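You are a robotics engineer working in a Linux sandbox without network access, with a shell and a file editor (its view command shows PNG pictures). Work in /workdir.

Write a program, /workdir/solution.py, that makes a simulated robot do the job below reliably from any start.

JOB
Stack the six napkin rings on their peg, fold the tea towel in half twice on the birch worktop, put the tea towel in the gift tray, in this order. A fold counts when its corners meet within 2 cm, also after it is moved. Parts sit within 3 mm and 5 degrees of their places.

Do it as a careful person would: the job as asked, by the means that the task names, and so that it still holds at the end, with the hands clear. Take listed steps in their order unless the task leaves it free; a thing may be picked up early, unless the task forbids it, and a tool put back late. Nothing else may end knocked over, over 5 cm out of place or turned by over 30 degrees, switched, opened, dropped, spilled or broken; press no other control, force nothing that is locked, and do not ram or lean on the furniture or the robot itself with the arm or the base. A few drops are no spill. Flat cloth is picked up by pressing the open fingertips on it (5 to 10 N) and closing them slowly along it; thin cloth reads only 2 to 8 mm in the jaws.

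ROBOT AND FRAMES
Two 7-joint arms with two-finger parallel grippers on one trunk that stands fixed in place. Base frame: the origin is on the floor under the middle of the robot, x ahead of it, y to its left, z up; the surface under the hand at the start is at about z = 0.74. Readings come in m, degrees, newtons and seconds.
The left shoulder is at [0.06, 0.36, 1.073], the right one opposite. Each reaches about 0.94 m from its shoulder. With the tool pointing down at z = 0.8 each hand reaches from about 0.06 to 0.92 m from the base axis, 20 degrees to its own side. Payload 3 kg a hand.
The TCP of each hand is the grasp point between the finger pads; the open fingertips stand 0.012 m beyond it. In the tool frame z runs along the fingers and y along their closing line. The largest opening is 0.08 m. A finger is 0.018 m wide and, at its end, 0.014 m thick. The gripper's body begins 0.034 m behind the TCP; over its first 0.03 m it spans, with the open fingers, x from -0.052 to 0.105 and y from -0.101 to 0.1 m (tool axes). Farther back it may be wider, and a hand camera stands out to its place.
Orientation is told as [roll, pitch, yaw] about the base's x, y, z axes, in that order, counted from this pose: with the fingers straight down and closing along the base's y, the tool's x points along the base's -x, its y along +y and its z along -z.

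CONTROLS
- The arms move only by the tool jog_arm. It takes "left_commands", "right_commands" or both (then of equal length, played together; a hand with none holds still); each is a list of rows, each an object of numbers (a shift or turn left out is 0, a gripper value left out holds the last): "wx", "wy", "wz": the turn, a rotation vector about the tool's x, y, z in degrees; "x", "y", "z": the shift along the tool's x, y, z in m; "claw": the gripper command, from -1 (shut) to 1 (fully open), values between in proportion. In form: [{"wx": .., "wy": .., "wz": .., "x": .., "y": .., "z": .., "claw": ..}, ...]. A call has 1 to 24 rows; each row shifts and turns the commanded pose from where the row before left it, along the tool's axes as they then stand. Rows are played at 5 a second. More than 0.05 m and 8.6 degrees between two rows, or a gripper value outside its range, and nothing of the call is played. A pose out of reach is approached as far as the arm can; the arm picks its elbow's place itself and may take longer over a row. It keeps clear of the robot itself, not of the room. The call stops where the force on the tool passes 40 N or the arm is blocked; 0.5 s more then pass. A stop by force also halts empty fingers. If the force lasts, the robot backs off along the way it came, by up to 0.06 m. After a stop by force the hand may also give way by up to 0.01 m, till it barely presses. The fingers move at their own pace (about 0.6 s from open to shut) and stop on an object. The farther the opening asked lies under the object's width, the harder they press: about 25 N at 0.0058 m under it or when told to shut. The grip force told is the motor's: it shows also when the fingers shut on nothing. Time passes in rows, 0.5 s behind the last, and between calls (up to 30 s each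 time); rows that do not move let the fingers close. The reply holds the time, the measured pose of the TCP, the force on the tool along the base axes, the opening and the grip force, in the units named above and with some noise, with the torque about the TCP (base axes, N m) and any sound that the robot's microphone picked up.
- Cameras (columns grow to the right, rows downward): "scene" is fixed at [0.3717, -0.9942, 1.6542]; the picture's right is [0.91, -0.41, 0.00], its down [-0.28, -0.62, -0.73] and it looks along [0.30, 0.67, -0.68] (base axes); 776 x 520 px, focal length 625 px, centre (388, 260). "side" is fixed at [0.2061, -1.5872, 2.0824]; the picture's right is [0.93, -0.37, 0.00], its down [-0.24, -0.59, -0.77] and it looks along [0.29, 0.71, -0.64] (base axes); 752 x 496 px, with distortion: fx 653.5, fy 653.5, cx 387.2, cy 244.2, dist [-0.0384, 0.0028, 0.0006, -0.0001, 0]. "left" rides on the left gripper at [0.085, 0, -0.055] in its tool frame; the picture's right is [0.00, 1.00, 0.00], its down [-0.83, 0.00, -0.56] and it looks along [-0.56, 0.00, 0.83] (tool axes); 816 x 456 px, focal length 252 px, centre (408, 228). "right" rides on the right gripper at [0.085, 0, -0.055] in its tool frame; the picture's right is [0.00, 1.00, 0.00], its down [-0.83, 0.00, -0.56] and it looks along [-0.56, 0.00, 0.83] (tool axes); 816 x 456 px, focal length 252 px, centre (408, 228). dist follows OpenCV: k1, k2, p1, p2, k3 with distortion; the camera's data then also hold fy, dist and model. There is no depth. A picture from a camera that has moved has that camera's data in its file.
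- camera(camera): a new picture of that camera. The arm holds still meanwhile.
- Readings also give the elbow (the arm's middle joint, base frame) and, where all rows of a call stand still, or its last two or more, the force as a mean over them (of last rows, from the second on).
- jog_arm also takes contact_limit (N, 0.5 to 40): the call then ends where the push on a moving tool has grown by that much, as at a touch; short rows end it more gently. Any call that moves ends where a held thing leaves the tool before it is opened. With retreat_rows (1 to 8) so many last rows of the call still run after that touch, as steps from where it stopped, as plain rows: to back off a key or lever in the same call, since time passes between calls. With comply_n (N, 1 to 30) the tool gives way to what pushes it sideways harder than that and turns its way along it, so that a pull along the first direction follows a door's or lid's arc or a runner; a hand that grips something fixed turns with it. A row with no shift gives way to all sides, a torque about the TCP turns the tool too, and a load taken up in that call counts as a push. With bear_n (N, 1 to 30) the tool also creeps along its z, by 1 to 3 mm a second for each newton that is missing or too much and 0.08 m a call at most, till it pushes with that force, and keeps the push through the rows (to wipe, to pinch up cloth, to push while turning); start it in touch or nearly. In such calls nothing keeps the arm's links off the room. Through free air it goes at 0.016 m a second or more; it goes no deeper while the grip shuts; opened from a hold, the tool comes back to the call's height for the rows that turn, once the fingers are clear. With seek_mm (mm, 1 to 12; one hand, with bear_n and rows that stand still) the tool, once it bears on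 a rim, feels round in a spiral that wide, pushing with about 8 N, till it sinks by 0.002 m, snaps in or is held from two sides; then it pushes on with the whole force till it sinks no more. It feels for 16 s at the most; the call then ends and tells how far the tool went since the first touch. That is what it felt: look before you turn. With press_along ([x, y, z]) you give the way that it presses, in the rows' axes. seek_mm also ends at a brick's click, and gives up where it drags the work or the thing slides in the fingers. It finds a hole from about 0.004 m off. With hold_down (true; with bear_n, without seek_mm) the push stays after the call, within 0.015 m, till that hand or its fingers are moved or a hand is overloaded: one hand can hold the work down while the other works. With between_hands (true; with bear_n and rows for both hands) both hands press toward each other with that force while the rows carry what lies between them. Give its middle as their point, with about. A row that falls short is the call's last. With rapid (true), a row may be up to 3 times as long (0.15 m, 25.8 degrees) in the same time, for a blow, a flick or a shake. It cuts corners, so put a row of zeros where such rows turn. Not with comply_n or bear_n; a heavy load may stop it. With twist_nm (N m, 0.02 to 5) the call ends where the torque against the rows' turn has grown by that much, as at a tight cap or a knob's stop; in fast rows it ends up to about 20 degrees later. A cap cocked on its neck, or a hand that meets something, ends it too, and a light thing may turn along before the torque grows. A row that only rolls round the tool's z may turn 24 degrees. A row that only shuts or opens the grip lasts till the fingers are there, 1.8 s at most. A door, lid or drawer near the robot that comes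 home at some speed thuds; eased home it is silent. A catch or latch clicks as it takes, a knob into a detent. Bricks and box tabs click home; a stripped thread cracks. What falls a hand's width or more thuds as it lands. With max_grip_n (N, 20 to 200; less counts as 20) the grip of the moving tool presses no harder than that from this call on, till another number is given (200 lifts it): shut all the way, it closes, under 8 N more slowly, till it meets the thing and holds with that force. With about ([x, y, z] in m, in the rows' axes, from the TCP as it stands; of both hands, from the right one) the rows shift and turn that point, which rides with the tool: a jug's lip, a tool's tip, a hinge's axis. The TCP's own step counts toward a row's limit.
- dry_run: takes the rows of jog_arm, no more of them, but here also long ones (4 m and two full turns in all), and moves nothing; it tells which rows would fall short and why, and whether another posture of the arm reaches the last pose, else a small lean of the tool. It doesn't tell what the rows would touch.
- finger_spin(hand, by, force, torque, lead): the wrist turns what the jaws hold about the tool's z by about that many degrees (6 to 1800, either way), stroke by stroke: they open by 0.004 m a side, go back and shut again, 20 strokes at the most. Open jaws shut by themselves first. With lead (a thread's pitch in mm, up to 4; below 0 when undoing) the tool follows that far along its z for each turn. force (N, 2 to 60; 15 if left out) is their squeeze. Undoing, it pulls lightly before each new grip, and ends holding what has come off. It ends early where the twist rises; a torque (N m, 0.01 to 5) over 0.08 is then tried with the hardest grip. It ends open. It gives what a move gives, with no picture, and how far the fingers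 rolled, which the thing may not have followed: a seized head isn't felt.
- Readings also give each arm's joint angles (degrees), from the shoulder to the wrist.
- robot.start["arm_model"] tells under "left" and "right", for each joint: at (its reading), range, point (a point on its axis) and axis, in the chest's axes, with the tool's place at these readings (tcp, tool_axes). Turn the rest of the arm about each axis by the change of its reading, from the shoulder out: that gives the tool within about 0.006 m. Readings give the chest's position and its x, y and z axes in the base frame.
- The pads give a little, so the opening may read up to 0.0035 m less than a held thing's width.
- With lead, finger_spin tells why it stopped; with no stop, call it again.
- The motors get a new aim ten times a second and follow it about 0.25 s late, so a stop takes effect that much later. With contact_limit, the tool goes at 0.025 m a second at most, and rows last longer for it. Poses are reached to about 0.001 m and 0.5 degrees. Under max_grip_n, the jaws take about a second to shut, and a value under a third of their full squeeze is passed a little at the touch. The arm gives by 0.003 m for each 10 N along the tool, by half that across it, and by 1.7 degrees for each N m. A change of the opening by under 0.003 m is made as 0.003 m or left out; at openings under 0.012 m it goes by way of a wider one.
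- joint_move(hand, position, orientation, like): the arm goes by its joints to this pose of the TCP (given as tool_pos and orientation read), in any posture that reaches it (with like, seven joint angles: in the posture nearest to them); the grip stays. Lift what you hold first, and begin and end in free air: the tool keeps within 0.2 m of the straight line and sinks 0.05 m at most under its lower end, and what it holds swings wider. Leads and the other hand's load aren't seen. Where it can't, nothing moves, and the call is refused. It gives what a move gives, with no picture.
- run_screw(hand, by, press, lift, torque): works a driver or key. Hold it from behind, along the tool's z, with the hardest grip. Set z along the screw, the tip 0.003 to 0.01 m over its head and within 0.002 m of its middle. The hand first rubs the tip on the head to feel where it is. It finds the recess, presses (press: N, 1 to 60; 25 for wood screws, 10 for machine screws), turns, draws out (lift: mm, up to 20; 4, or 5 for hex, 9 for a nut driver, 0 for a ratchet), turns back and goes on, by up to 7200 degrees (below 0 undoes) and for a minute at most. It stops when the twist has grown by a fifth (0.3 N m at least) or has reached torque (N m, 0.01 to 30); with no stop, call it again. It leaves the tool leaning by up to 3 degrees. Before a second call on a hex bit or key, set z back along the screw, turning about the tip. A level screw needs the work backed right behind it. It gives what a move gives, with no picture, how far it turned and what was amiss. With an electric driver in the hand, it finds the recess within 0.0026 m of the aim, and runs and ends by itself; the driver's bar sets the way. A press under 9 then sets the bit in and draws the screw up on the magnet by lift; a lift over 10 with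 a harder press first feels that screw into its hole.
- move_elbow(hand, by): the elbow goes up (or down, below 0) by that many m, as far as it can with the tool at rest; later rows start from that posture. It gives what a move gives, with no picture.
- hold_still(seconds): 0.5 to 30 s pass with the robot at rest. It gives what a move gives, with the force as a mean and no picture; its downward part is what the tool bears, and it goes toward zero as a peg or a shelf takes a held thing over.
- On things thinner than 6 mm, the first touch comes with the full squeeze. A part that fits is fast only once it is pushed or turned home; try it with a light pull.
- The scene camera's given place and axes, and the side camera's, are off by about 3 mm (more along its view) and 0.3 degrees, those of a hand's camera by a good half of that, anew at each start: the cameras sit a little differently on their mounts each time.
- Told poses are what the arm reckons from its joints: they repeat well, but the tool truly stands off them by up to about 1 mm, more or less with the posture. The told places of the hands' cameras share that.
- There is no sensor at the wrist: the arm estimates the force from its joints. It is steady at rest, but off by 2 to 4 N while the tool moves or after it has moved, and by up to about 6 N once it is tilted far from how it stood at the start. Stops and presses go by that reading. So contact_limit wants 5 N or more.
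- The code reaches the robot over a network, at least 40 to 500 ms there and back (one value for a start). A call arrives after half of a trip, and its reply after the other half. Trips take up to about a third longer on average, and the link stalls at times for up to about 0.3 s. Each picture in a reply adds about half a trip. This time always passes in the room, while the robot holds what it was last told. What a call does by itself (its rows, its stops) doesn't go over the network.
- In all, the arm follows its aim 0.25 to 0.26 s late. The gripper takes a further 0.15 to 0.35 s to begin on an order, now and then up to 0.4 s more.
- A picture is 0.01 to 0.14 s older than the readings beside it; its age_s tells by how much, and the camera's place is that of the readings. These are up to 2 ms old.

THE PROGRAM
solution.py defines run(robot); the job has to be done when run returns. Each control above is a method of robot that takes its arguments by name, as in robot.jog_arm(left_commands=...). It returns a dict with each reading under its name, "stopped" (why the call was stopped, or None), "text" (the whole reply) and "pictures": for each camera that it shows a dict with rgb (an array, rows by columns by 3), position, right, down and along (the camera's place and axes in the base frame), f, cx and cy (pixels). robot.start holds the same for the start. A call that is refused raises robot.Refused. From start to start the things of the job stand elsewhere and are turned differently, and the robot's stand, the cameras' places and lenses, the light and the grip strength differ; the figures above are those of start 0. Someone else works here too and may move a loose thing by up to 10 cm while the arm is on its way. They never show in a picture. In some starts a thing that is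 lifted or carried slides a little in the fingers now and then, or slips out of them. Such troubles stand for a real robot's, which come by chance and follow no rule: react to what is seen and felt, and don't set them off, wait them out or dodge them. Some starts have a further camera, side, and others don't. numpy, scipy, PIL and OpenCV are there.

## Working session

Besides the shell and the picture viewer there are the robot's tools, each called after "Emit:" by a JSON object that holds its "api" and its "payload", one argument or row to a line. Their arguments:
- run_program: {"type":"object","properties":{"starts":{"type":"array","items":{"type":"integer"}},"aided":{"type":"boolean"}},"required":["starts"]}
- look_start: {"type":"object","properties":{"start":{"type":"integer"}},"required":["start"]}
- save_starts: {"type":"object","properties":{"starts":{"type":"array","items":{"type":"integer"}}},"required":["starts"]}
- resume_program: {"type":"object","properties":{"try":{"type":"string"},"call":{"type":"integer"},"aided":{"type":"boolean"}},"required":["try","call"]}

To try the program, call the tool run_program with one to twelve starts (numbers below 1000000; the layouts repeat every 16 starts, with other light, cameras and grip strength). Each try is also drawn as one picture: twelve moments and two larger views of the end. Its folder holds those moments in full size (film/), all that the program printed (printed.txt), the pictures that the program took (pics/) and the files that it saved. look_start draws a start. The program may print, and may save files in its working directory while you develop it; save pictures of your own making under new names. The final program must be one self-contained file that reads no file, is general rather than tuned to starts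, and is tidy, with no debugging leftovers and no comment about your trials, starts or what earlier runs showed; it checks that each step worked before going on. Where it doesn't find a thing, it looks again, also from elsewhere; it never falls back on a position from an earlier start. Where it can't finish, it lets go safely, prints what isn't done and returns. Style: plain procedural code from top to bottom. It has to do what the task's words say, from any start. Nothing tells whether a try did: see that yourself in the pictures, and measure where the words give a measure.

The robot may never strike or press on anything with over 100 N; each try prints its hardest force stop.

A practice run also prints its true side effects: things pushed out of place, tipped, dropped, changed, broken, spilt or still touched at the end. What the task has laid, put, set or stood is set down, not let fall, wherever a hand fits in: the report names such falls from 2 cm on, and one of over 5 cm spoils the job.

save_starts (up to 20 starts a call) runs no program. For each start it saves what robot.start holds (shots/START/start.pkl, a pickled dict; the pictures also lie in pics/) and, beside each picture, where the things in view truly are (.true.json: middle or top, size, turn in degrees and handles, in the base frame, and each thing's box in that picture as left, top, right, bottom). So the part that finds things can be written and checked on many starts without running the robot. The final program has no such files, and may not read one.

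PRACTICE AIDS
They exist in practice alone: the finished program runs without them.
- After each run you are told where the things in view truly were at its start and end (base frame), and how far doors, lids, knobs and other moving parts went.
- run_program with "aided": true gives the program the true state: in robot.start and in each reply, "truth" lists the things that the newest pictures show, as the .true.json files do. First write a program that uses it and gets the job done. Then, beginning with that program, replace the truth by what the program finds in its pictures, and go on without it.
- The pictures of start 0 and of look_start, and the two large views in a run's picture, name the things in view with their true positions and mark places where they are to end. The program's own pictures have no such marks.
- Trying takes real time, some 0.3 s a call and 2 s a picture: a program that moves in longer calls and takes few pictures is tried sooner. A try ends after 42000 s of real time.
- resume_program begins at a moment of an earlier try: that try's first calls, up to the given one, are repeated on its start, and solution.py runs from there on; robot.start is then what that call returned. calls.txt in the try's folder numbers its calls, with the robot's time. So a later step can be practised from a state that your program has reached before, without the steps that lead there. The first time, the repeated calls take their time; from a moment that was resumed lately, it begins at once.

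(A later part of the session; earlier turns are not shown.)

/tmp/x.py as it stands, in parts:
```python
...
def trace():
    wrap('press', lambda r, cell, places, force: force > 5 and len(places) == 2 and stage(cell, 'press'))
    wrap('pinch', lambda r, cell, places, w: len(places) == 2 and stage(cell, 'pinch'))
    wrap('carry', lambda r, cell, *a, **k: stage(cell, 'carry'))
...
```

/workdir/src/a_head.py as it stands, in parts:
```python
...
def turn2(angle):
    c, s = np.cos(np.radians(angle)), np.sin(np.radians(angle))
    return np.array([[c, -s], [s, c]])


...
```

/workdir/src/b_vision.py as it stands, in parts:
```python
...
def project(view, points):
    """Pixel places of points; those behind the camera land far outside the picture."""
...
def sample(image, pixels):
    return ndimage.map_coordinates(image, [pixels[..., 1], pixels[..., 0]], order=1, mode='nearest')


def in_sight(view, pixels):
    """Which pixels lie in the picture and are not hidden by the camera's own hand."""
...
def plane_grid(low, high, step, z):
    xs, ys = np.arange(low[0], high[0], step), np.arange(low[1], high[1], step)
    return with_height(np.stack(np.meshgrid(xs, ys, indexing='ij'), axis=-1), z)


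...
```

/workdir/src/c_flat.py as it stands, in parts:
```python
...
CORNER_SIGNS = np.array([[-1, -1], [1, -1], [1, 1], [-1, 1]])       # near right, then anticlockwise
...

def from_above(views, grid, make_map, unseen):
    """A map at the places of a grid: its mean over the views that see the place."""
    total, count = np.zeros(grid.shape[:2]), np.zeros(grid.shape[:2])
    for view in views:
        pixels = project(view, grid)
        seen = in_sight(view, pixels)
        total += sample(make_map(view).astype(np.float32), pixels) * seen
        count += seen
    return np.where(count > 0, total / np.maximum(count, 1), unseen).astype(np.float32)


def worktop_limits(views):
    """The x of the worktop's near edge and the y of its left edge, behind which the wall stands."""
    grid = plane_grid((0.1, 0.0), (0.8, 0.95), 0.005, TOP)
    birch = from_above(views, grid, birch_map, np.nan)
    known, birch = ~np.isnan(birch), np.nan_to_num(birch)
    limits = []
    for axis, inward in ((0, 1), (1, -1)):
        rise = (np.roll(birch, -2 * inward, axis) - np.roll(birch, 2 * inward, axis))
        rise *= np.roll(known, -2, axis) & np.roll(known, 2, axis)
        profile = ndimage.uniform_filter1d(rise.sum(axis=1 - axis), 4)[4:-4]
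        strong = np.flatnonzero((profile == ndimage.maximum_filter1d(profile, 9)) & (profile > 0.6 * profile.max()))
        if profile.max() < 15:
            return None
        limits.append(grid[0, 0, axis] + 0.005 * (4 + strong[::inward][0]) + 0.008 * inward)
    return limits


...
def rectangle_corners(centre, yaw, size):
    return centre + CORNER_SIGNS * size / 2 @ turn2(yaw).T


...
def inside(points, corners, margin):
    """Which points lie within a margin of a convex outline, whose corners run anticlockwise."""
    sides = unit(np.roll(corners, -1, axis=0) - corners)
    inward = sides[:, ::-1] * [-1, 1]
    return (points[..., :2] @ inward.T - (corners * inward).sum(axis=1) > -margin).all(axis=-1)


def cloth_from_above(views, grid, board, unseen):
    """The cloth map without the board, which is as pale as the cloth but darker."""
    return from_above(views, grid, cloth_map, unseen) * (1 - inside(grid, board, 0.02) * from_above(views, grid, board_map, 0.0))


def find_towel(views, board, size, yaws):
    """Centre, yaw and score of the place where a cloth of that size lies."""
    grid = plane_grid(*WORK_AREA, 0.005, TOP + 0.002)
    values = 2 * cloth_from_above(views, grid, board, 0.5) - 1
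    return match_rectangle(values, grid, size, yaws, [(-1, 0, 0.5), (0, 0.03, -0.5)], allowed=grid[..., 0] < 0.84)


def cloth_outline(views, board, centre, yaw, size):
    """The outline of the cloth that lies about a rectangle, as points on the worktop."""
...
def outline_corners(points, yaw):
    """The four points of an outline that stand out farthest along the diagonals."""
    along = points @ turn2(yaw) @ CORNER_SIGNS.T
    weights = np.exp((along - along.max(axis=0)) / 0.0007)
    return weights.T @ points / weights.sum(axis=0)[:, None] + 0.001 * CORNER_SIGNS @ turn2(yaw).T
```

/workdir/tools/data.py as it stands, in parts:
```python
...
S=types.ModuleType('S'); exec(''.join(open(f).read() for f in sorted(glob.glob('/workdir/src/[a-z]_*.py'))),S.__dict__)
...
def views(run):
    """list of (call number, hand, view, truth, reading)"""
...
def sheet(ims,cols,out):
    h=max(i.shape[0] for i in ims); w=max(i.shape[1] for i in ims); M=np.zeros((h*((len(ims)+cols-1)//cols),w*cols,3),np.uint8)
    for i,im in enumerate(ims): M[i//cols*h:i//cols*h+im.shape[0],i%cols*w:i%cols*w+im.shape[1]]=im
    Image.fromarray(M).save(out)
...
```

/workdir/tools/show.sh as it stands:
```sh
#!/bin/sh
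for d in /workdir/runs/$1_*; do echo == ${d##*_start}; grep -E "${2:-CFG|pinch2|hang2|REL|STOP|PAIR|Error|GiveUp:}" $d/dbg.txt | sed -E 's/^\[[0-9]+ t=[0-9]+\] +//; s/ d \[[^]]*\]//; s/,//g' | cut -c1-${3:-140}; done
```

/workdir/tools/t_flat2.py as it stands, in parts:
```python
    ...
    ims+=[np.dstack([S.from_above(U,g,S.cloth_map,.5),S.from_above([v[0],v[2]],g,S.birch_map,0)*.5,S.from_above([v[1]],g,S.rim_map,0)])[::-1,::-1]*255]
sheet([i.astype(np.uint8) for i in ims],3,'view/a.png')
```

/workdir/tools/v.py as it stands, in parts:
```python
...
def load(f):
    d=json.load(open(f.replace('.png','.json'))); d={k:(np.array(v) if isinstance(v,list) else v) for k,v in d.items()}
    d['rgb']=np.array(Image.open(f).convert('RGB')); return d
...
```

View /workdir/runs/025_start618/film.png

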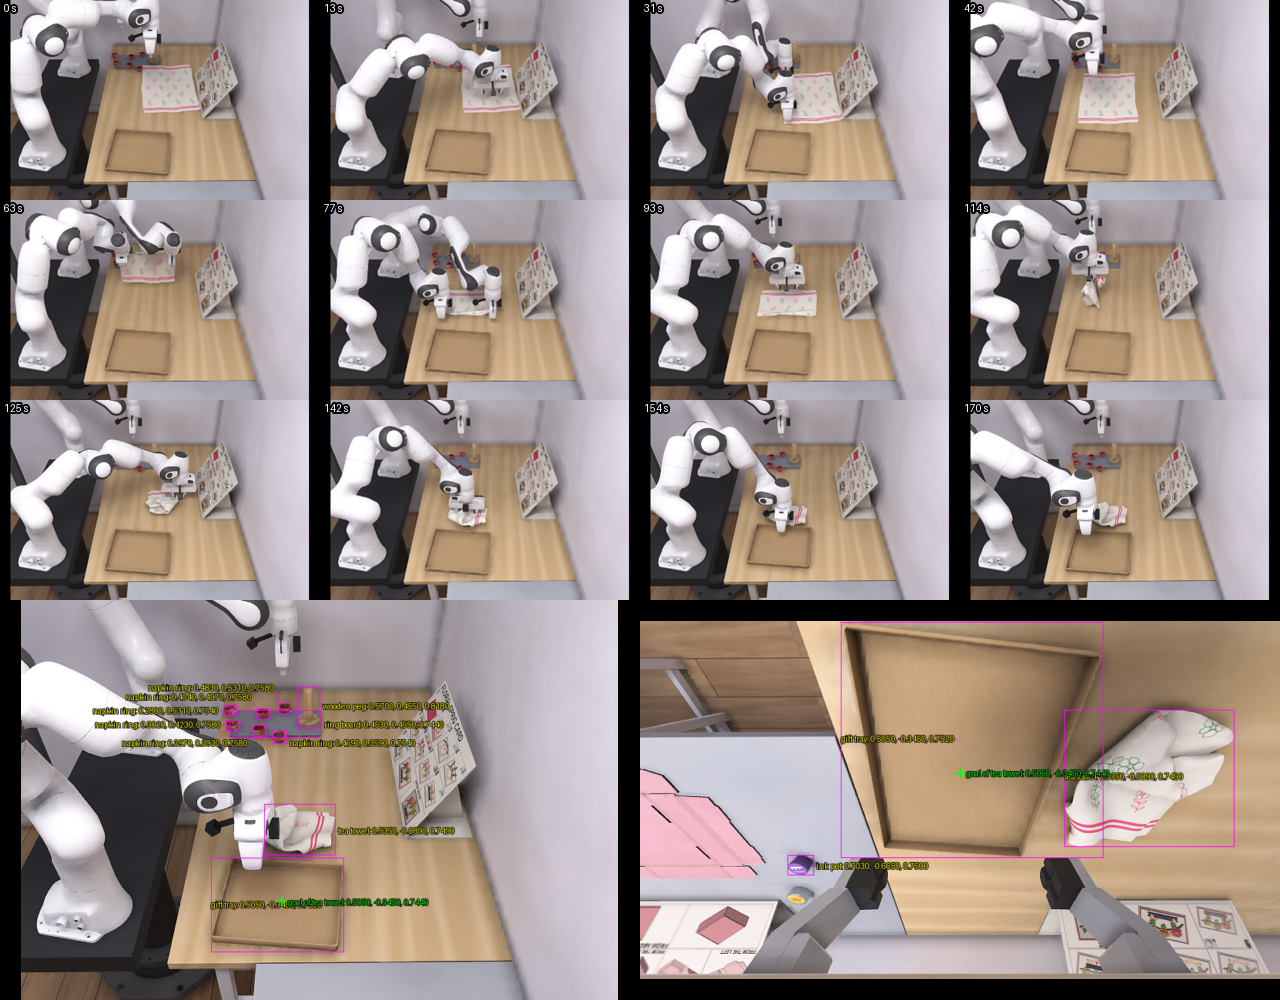

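```bash
cd /workdir; grep -E "see|true|hang1|PAIR|STOP|SOUND" runs/024_start526/dbg.txt | cut -c1-230 | head -14; tools/show.sh 024 "hang1" 130; python3 - <<'E'
import pickle,numpy as np,glob
for d in sorted(glob.glob('runs/024_*'))+sorted(glob.glob('runs/025_*')):
    L=pickle.load(open(d+'/log.pkl','rb'))
    R=[l for l in L if l[2].get('bear_n')==7]
    print(d[-3:],[(l[0],round(l[3]['t']),l[3]['left_width'],l[3]['right_width'],round(l[3]['left_tool_pos'][2],4),round(l[3]['right_tool_pos'][2],4),l[3]['left_force'][2],l[3]['right_force'][2]) for l in R])
E
```

```text
[9 t=6] see [336.0, 460.0] q0.72 yaw -6.0 [[482, -201], [811, -236], [864, 222], [529, 253]] sides [330, 336, 457, 461, 570, 565]
[9 t=6]     true [[864, 223, 741], [530, 259, 750], [476, -197, 741], [810, -235, 741]] top 0.752 d [336, 336, 461, 459, 572, 568]
[18 t=21] see [336.0, 460.0] q0.72 yaw -6.0 [[486, -267], [805, -302], [858, 156], [524, 195]] sides [321, 336, 463, 461, 563, 570]
[18 t=21]     true [[858, 157, 741], [524, 195, 741], [470, -262, 741], [805, -300, 741]] top 0.743 d [336, 337, 460, 460, 571, 569]
[27 t=35] see [336.0, 460.0] q0.70 yaw 0.0 [[363, -336], [714, -294], [719, 169], [382, 171]] sides [353, 338, 507, 462, 617, 572]
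[27 t=35]     true [[719, 169, 741], [382, 171, 741], [376, -289, 741], [713, -292, 741]] top 0.742 d [337, 337, 461, 460, 572, 569]
[36 t=58]    hang1 across [-6, 10, 23, 12] along [35, -300, -302, 34] z [1, 1, 28, 30] d [335, 336, 34, 30, 339, 335] w [2.3, 2.3]
[41 t=67] PAIR fold1 c0-c3 [1.0, 41.0] c1-c2 [1.0, 40.0] c3 [706.0, 113.0] top 15
[45 t=72] see [336.0, 230.0] q0.67 yaw -3.0 [[359, -91], [706, -96], [708, 153], [370, 154]] sides [347, 338, 245, 249, 425, 419]
[45 t=72]     true [[707, 154, 741], [370, 154, 741], [369, 114, 741], [706, 113, 741]] top 0.755 d [337, 337, 41, 40, 340, 338]
[66 t=113] see [168.0, 230.0] q0.73 yaw -3.0 [[546, -87], [712, -101], [720, 146], [554, 160]] sides [167, 167, 247, 247, 291, 305]
[66 t=113]     true [[554, 160, 741], [550, 150, 743], [540, 109, 744], [540, 115, 743]] top 0.773 d [11, 6, 47, 42, 53, 36]
== 490
hang1 across [-23 -23 -11 -13] along [35 -301 -304 31] z [23 21 16 18] w [2.2 2.2]
== 494
hang1 across [-1 -2 0 7] along [32 -304 -303 28] z [13 12 12 16] w [2.0 2.0]
== 506
hang1 across [-4 -7 -5 5] along [34 -302 -304 32] z [13 10 12 17] w [2.2 2.2]
== 510
hang1 across [-30 -22 6 -13] along [33 -301 -306 27] z [22 21 16 17] w [2.2 2.0]
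== 522
hang1 across [-3 -8 -5 5] along [31 -305 -306 29] z [12 12 13 16] w [2.4 2.2]
== 526
hang1 across [-6 10 23 12] along [35 -300 -302 34] z [1 1 28 30] w [2.3 2.3]
== 538
hang1 across [-23 -23 -9 -11] along [35 -301 -304 32] z [24 21 15 20] w [2.3 1.9]
== 542
hang1 across [-1 -1 1 7] along [34 -301 -301 30] z [14 10 11 17] w [2.4 2.2]
== 554
hang1 across [-4 -9 -6 4] along [33 -303 -304 31] z [12 10 11 16] w [2.1 2.1]
== 558
hang1 across [-24 -25 -5 -15] along [34 -300 -302 30] z [24 19 14 19] w [2.3 2.5]
== 570
hang1 across [-3 -6 -3 5] along [33 -303 -305 31] z [13 10 12 17] w [2.4 2.2]
== 574
hang1 across [-2 -5 -2 6] along [34 -299 -299 31] z [13 11 12 17] w [2.2 2.0]
490 [(30, 45, 0.04, 0.04, 0.7537, 0.7537, 7.5, 6.7), (31, 49, 0.0022, 0.0022, 0.7537, 0.7537, 7.5, 5.6)]
494 [(30, 42, 0.0401, 0.0398, 0.754, 0.7534, 6.4, 9.9), (31, 50, 0.002, 0.002, 0.754, 0.7534, 6.4, 7.9)]
506 [(30, 52, 0.04, 0.04, 0.7538, 0.7535, 6.0, 7.2), (31, 56, 0.0022, 0.0022, 0.7539, 0.7536, 7.5, 6.5)]
510 [(30, 51, 0.04, 0.04, 0.754, 0.7535, 7.8, 3.7), (31, 55, 0.0022, 0.002, 0.7542, 0.7534, 7.4, 7.5)]
522 [(30, 49, 0.0401, 0.0401, 0.7541, 0.7538, 6.8, 7.6), (31, 59, 0.0024, 0.0022, 0.754, 0.7538, 7.7, 7.4)]
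526 [(30, 42, 0.0399, 0.0399, 0.7537, 0.7542, 6.9, 3.4), (31, 45, 0.0023, 0.0023, 0.7536, 0.7542, 6.6, 4.6)]
538 [(30, 47, 0.0399, 0.0399, 0.7541, 0.7539, 5.9, 6.1), (31, 52, 0.0023, 0.0019, 0.754, 0.7538, 6.5, 7.5)]
542 [(30, 43, 0.0398, 0.0401, 0.7529, 0.7537, 7.6, 5.9), (31, 46, 0.0024, 0.0022, 0.7529, 0.7537, 7.5, 7.1)]
554 [(30, 49, 0.0402, 0.0399, 0.7537, 0.7541, 7.5, 6.8), (31, 52, 0.0021, 0.0021, 0.7536, 0.7541, 6.5, 8.4)]
558 [(30, 47, 0.04, 0.04, 0.7535, 0.7537, 6.0, 3.5), (31, 56, 0.0023, 0.0025, 0.7535, 0.7536, 6.4, 7.7)]
570 [(30, 57, 0.0398, 0.0398, 0.7537, 0.7539, 8.5, 7.4), (31, 61, 0.0024, 0.0022, 0.7538, 0.754, 6.0, 6.7)]
574 [(30, 42, 0.04, 0.04, 0.7528, 0.7533, 6.2, 4.6), (31, 45, 0.0022, 0.002, 0.7528, 0.7533, 6.9, 7.0)]
586 [(30, 52, 0.0399, 0.0401, 0.7539, 0.7539, 6.9, 8.8), (31, 55, 0.0024, 0.0022, 0.7539, 0.754, 6.5, 6.5)]
590 [(30, 43, 0.04, 0.04, 0.7542, 0.7538, 6.8, 3.1), (31, 47, 0.0023, 0.002, 0.7542, 0.7535, 6.6, 6.9)]
602 []
606 [(30, 56, 0.04, 0.04, 0.7536, 0.7535, 6.8, 6.5), (31, 61, 0.0022, 0.0019, 0.7536, 0.7536, 6.1, 2.6)]
618 [(30, 50, 0.0399, 0.0399, 0.7545, 0.7536, 7.0, 4.8), (31, 55, 0.0021, 0.0021, 0.7545, 0.7535, 6.9, 5.5)]
622 []
634 [(30, 52, 0.0401, 0.0401, 0.7535, 0.7537, 7.7, 5.5), (31, 56, 0.002, 0.002, 0.7534, 0.7536, 7.5, 6.1)]
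638 [(30, 49, 0.04, 0.04, 0.754, 0.7533, 7.8, 7.9), (31, 51, 0.0022, 0.0022, 0.754, 0.7534, 6.4, 1.6)]
650 []
654 [(30, 41, 0.04, 0.04, 0.7534, 0.7537, 8.2, 5.3), (31, 50, 0.0026, 0.002, 0.7534, 0.7538, 6.6, 6.6)]
666 [(30, 43, 0.04, 0.04, 0.7539, 0.7534, 6.3, 5.3), (31, 46, 0.002, 0.002, 0.7538, 0.7533, 7.6, 5.9)]
670 []
```

```bash
cd /workdir; cat > tools/tv.py <<'E'
import sys; sys.path.insert(0,'tools')
from data import *
run=sys.argv[1]; n=int(sys.argv[2]); V_=[v for v in views(run) if n-1<=v[0]<=n]
vs=[v[2] for v in V_]; grid=S.plane_grid((.25,-.45),(.9,.35),.0015,.742)
ims=[v['rgb'] for v in vs]
tops=[]
for v in vs:
    m=S.from_above([v],grid,S.cloth_map,.3); tops.append(np.repeat((m*255).astype(np.uint8)[...,None],3,2))
sheet(ims+tops,2,'view/a.png')
E
python3 tools/tv.py 024_start526 27
```

```text
(no output)
```

View /workdir/view/a.png

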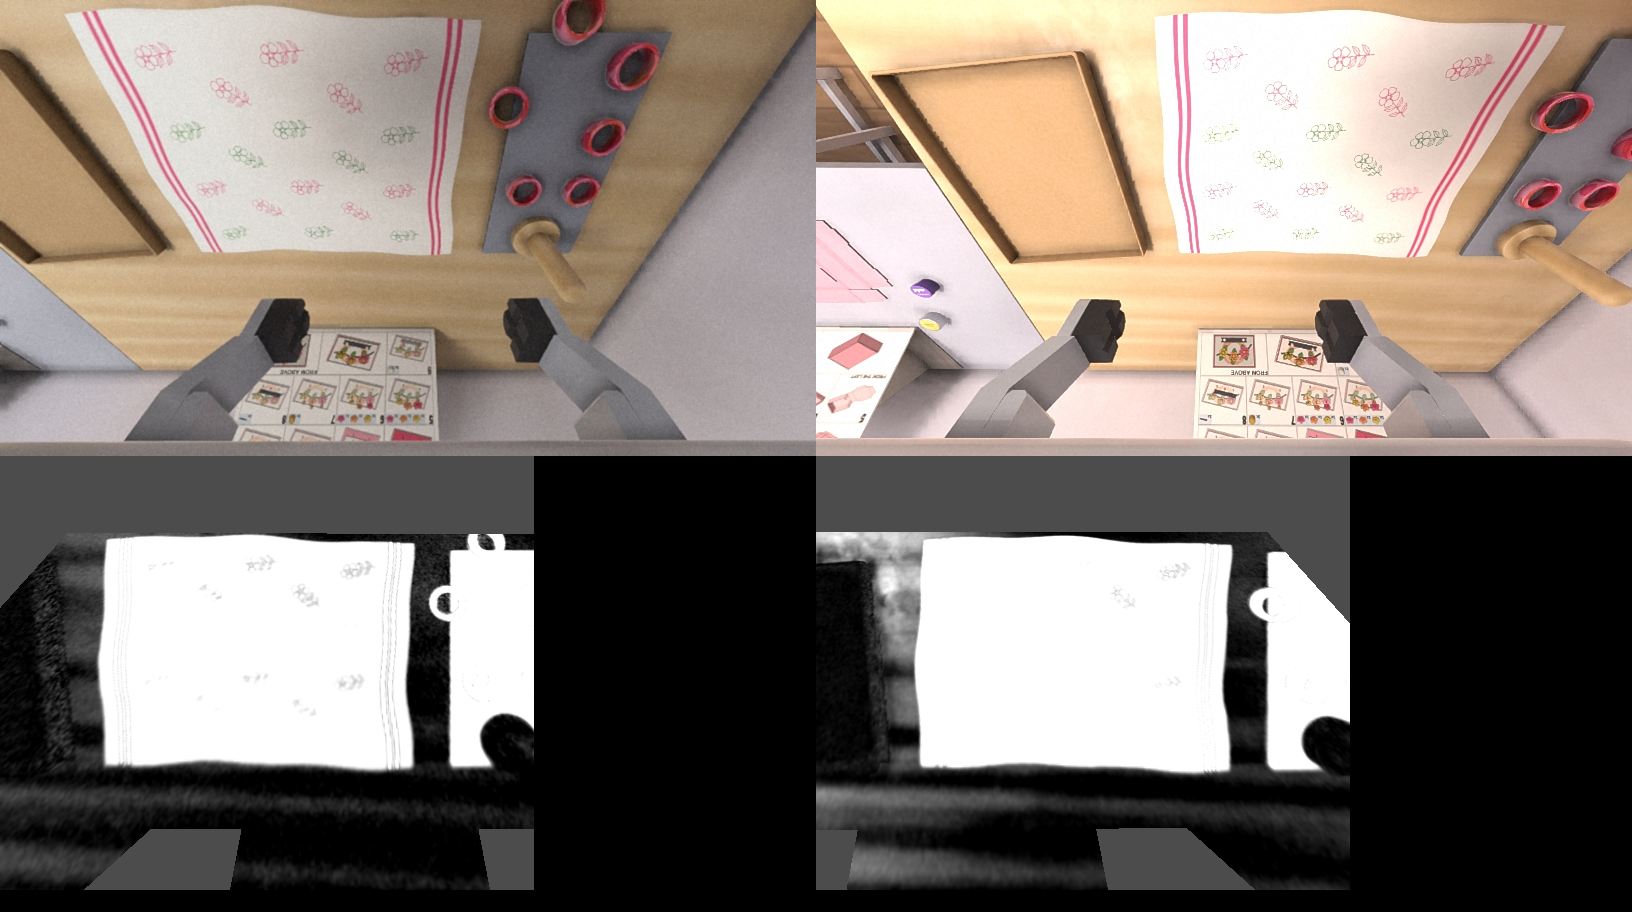

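```bash
cd /workdir; python3 - <<'E'
import pickle,numpy as np,glob
for d in ['runs/025_start606','runs/025_start654','runs/025_start622']:
    L=pickle.load(open(d+'/log.pkl','rb'))
    print(d[-3:],[(l[0],round(l[3]['left_elbow'][1],2)) for l in L if 'left_elbow' in l[3]][::2])
E
python3 - <<'E'
import re
p='/workdir/src/c_flat.py'; s=open(p).read()
a=s.index('def from_above'); b=s.index('def worktop_limits')
s=s[:a]+'''def from_above(views, grid, make_map, unseen, agreed=False):
    """A map at the places of a grid: its mean over the views that see the place, or the least of them."""
    values = []
    for view in views:
        pixels = project(view, grid)
        values.append(np.ma.array(sample(make_map(view).astype(np.float32), pixels), mask=~in_sight(view, pixels)))
    values = np.ma.stack(values)
    return (values.min(axis=0) if agreed else values.mean(axis=0)).filled(unseen).astype(np.float32)


'''+s[b:]
a=s.index('def cloth_from_above'); b=s.index('def find_towel')
s=s[:a]+'''def cloth_from_above(views, grid, board, unseen):
    """The cloth map without glare, which differs between views, and without the board, which is darker."""
    on_board = inside(grid, board, 0.02) * from_above(views, grid, board_map, 0.0)
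    return from_above(views, grid, cloth_map, unseen, agreed=True) * (1 - on_board)


'''+s[b:]
s+='''def fit_rectangle(corners, size):
    """Centre and yaw of the rectangle through four corners, or the best three, and how far it misses them."""
    model = CORNER_SIGNS * size / 2
    fits = []
    for chosen in ([0, 1, 2, 3], *map(list, itertools.combinations(range(4), 3))):
        seen, own = corners[chosen], model[chosen]
        cross = (own - own.mean(axis=0)).T @ (seen - seen.mean(axis=0))
        yaw = np.degrees(np.arctan2(cross[0, 1] - cross[1, 0], np.trace(cross)))
        centre = seen.mean(axis=0) - turn2(yaw) @ own.mean(axis=0)
        fits.append((centre, yaw, np.linalg.norm(rectangle_corners(centre, yaw, size)[chosen] - seen, axis=1).max()))
    return fits[0] if fits[0][2] < 0.004 else min(fits, key=lambda fit: fit[2])


'''
open(p,'w').write(s)
E
cat > tools/t_towel.py <<'E'
import sys,re,ast; sys.path.insert(0,'tools')
from data import *
for d in sorted(sum([glob.glob('runs/%s_*'%r) for r in sys.argv[1:]],[])):
    run=d[5:]; V_=views(run); txt=open(d+'/dbg.txt').read().splitlines(); out=[]
    b=[t for v in V_ for t in (v[3] or []) if t['name']=='ring board'][0]['centre']; board=S.rectangle_corners(np.array(b[:2]),0,S.BOARD_SIZE)
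    for i,l in enumerate(txt):
        m=re.match(r'\[(\d+) t=\d+\] see (\[.*?\]) q\S+ yaw \S+ (\[\[.*?\]\])',l)
        if not m or 'true [[' not in txt[i+1]: continue
        n=int(m[1]); size=np.array(ast.literal_eval(m[2]))/1000; old=np.array(ast.literal_eval(m[3]))/1000
        T=np.array(ast.literal_eval(re.search(r'true (\[\[.*?\]\])',txt[i+1])[1]))[:,:2]/1000
        vs=[v[2] for v in V_ if n-1<=v[0]<=n]
        if size[0]<.3: continue
        c,yaw,q=S.find_towel(vs,board,size,range(-45,46,3)); C=S.outline_corners(S.cloth_outline(vs,board,c,yaw,size),yaw)
        if size[1]>.4:
            c2,y2,miss=S.fit_rectangle(C,size); Tt=np.array([T[np.argmin(np.linalg.norm(T-p,axis=1))] for p in C]); ct,yt,mt=S.fit_rectangle(Tt,size)
            out.append('F%+.0f%+.0f a%+.1f m%.0f'%(*((c2-ct)*1000),y2-yt,miss*1000))
        else:
            r=np.argsort(-T[:,0]); t2,t3=T[r[:2]].mean(0),T[r[2:]].mean(0)
            f=lambda C:'%+.1f a%+.1f w%.0f'%(((C[2]+C[3]-t2-t3)/2)[0]*1000,np.degrees(np.arctan2(*(C[2]-C[3])[::-1])-np.arctan2(*(t2-t3)[::-1])),1000*np.linalg.norm(C[2]-C[3]))
            out.append('H '+f(C)+' (old '+f(old)+') y%+.0f'%(((C[2]+C[3]-t2-t3)/2)[1]*1000))
    print(run[-3:],' | '.join(out),flush=True)
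E
python3 tools/t_towel.py 024 025
```

```text
606 [(2, 0.35), (4, 0.34), (10, 0.32), (12, 0.32), (14, 0.32), (16, 0.3), (20, 0.27), (22, 0.25), (24, 0.33), (28, 0.21), (30, 0.19), (32, 0.21), (34, 0.24), (37, 0.24), (39, 0.21), (42, 0.23), (46, 0.34), (48, 0.32), (53, 0.34), (55, 0.3), (60, 0.33), (63, 0.34), (67, 0.32), (69, 0.32), (71, 0.32), (73, 0.32), (75, 0.32), (78, 0.32), (82, 0.32), (85, 0.32)]
654 [(2, 0.35), (4, 0.34), (10, 0.32), (12, 0.32), (14, 0.32), (16, 0.3), (20, 0.27), (22, 0.25), (24, 0.33), (28, 0.2), (30, 0.19), (32, 0.21), (34, 0.24), (37, 0.23), (39, 0.21), (42, 0.22), (46, 0.33), (48, 0.31), (53, 0.33), (55, 0.31), (60, 0.32), (63, 0.34), (67, 0.33), (69, 0.33), (71, 0.33), (73, 0.33), (75, 0.33), (80, 0.33), (83, 0.33), (85, 0.33)]
622 [(2, 0.35), (4, 0.34), (10, 0.32), (12, 0.32), (14, 0.32), (16, 0.3), (20, 0.27), (22, 0.25), (24, 0.33), (28, 0.27), (30, 0.2), (33, 0.26), (35, 0.25), (38, 0.13), (41, 0.16), (45, 0.43)]
490 F-4+2 a+0.6 m9 | F+8+3 a+1.1 m20 | F-2+2 a-0.2 m3 | H -0.2 a-0.1 w339 (old -0.0 a-0.2 w340) y+1
494 F+3+0 a+0.3 m6 | F+0-1 a-0.0 m3 | F+0+0 a-0.1 m4 | H +1.6 a+0.2 w337 (old +2.0 a+0.0 w338) y+3
506 F-3-2 a+0.8 m8 | F+8+0 a+1.2 m19 | F+0-1 a-0.1 m1 | H +0.7 a+0.1 w338 (old +0.7 a+0.3 w340) y+2
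510 F+6-3 a+1.2 m4 | F+1-1 a+0.1 m1 | F+0-1 a-0.0 m2 | H +2.7 a-0.3 w339 (old +2.2 a-0.2 w339) y+0
522 F+3-0 a-0.5 m6 | F+9+2 a+1.4 m19 | F+0+0 a-0.0 m1 | H +1.4 a+0.0 w338 (old +2.0 a+0.2 w339) y+3
526 F+1-3 a+0.4 m3 | F-1-2 a+0.0 m1 | F-1-1 a-0.0 m3 | H -0.6 a-0.1 w335 (old +1.0 a-0.1 w338) y+19
538 F-1-2 a+0.6 m6 | F+9+2 a+1.4 m20 | F-1-0 a-0.1 m2 | H +0.1 a-0.3 w339 (old +0.8 a-0.2 w339) y-0
542 F+5-3 a+1.1 m4 | F+1-0 a+0.1 m1 | F+0-0 a+0.1 m1 | H +1.7 a+0.1 w338 (old +1.5 a+0.0 w339) y+4
554 F-1-0 a+0.2 m3 | F+9+2 a+1.4 m20 | F-0-0 a+0.0 m1 | H -0.4 a-0.1 w336 (old +0.5 a+0.2 w338) y+4
558 F+1+0 a+0.3 m2 | F+0+0 a+0.1 m2 | F+0-0 a+0.0 m1 | H +0.7 a-0.1 w338 (old +1.0 a-0.1 w339) y+0
570 F-1+0 a+0.2 m2 | F+10+1 a+1.1 m18 | F+0-0 a-0.1 m3 | H +1.0 a+0.2 w335 (old +2.3 a+0.3 w338) y+2
574 F-1-0 a+0.3 m4 | F-1+1 a-0.1 m3 | F-0+1 a-0.1 m2 | H +1.4 a-0.1 w337 (old +1.5 a-0.1 w339) y+4
586 F+2-2 a-0.3 m7 | F+7+2 a+1.6 m18 | F-1+0 a+0.1 m2 | H -1.5 a-0.0 w340 (old -1.5 a+0.2 w340) y+1
590 F+1+0 a-0.0 m1 | F+1-1 a-0.0 m0 | F+0-0 a-0.1 m2 | H +1.1 a-0.2 w340 (old +1.0 a-0.1 w340) y-1
602 F-3-0 a+0.7 m8 | F+8+1 a+1.1 m20 | F-1+1 a-0.2 m2
606 F+3-2 a+0.4 m4 | F+1-3 a+0.2 m1 | F+0-2 a-0.0 m1 | H +2.2 a+0.1 w339 (old +2.0 a+0.1 w340) y+0
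618 F-2-2 a+0.9 m8 | F+9+1 a+1.3 m17 | F+0+0 a+0.0 m1 | H +0.7 a-0.1 w340 (old +0.5 a-0.2 w341) y+1
622 F-1+2 a+0.2 m3 | F-1+2 a-0.0 m2 | F-1+2 a-0.2 m2
634 F-2-2 a+0.9 m7 | F+9-14 a-3.0 m18 | F+1-0 a+0.0 m2 | H +1.7 a+0.1 w339 (old +2.5 a+0.1 w341) y+0
638 F+2-2 a+0.5 m5 | F-0-3 a+0.1 m1 | F+0-2 a+0.2 m1 | H +1.1 a+0.3 w338 (old +1.5 a+0.3 w339) y+1
650 F-1-2 a+0.8 m6 | F+9-1 a+1.0 m21 | F-1+0 a-0.1 m2
654 F-0-0 a+0.5 m4 | F-1-0 a+0.1 m1 | F-1+0 a-0.0 m1 | H +0.6 a+0.1 w338 (old -0.0 a-0.0 w338) y+2
666 F-2-2 a+0.7 m6 | F-1-1 a-0.2 m0 | F-1+0 a+0.0 m2 | H -0.4 a-0.0 w340 (old -0.5 a-0.2 w340) y+0
670 F+1+1 a+0.0 m1 | F+1+1 a+0.1 m1 | F+0+1 a-0.0 m1
```

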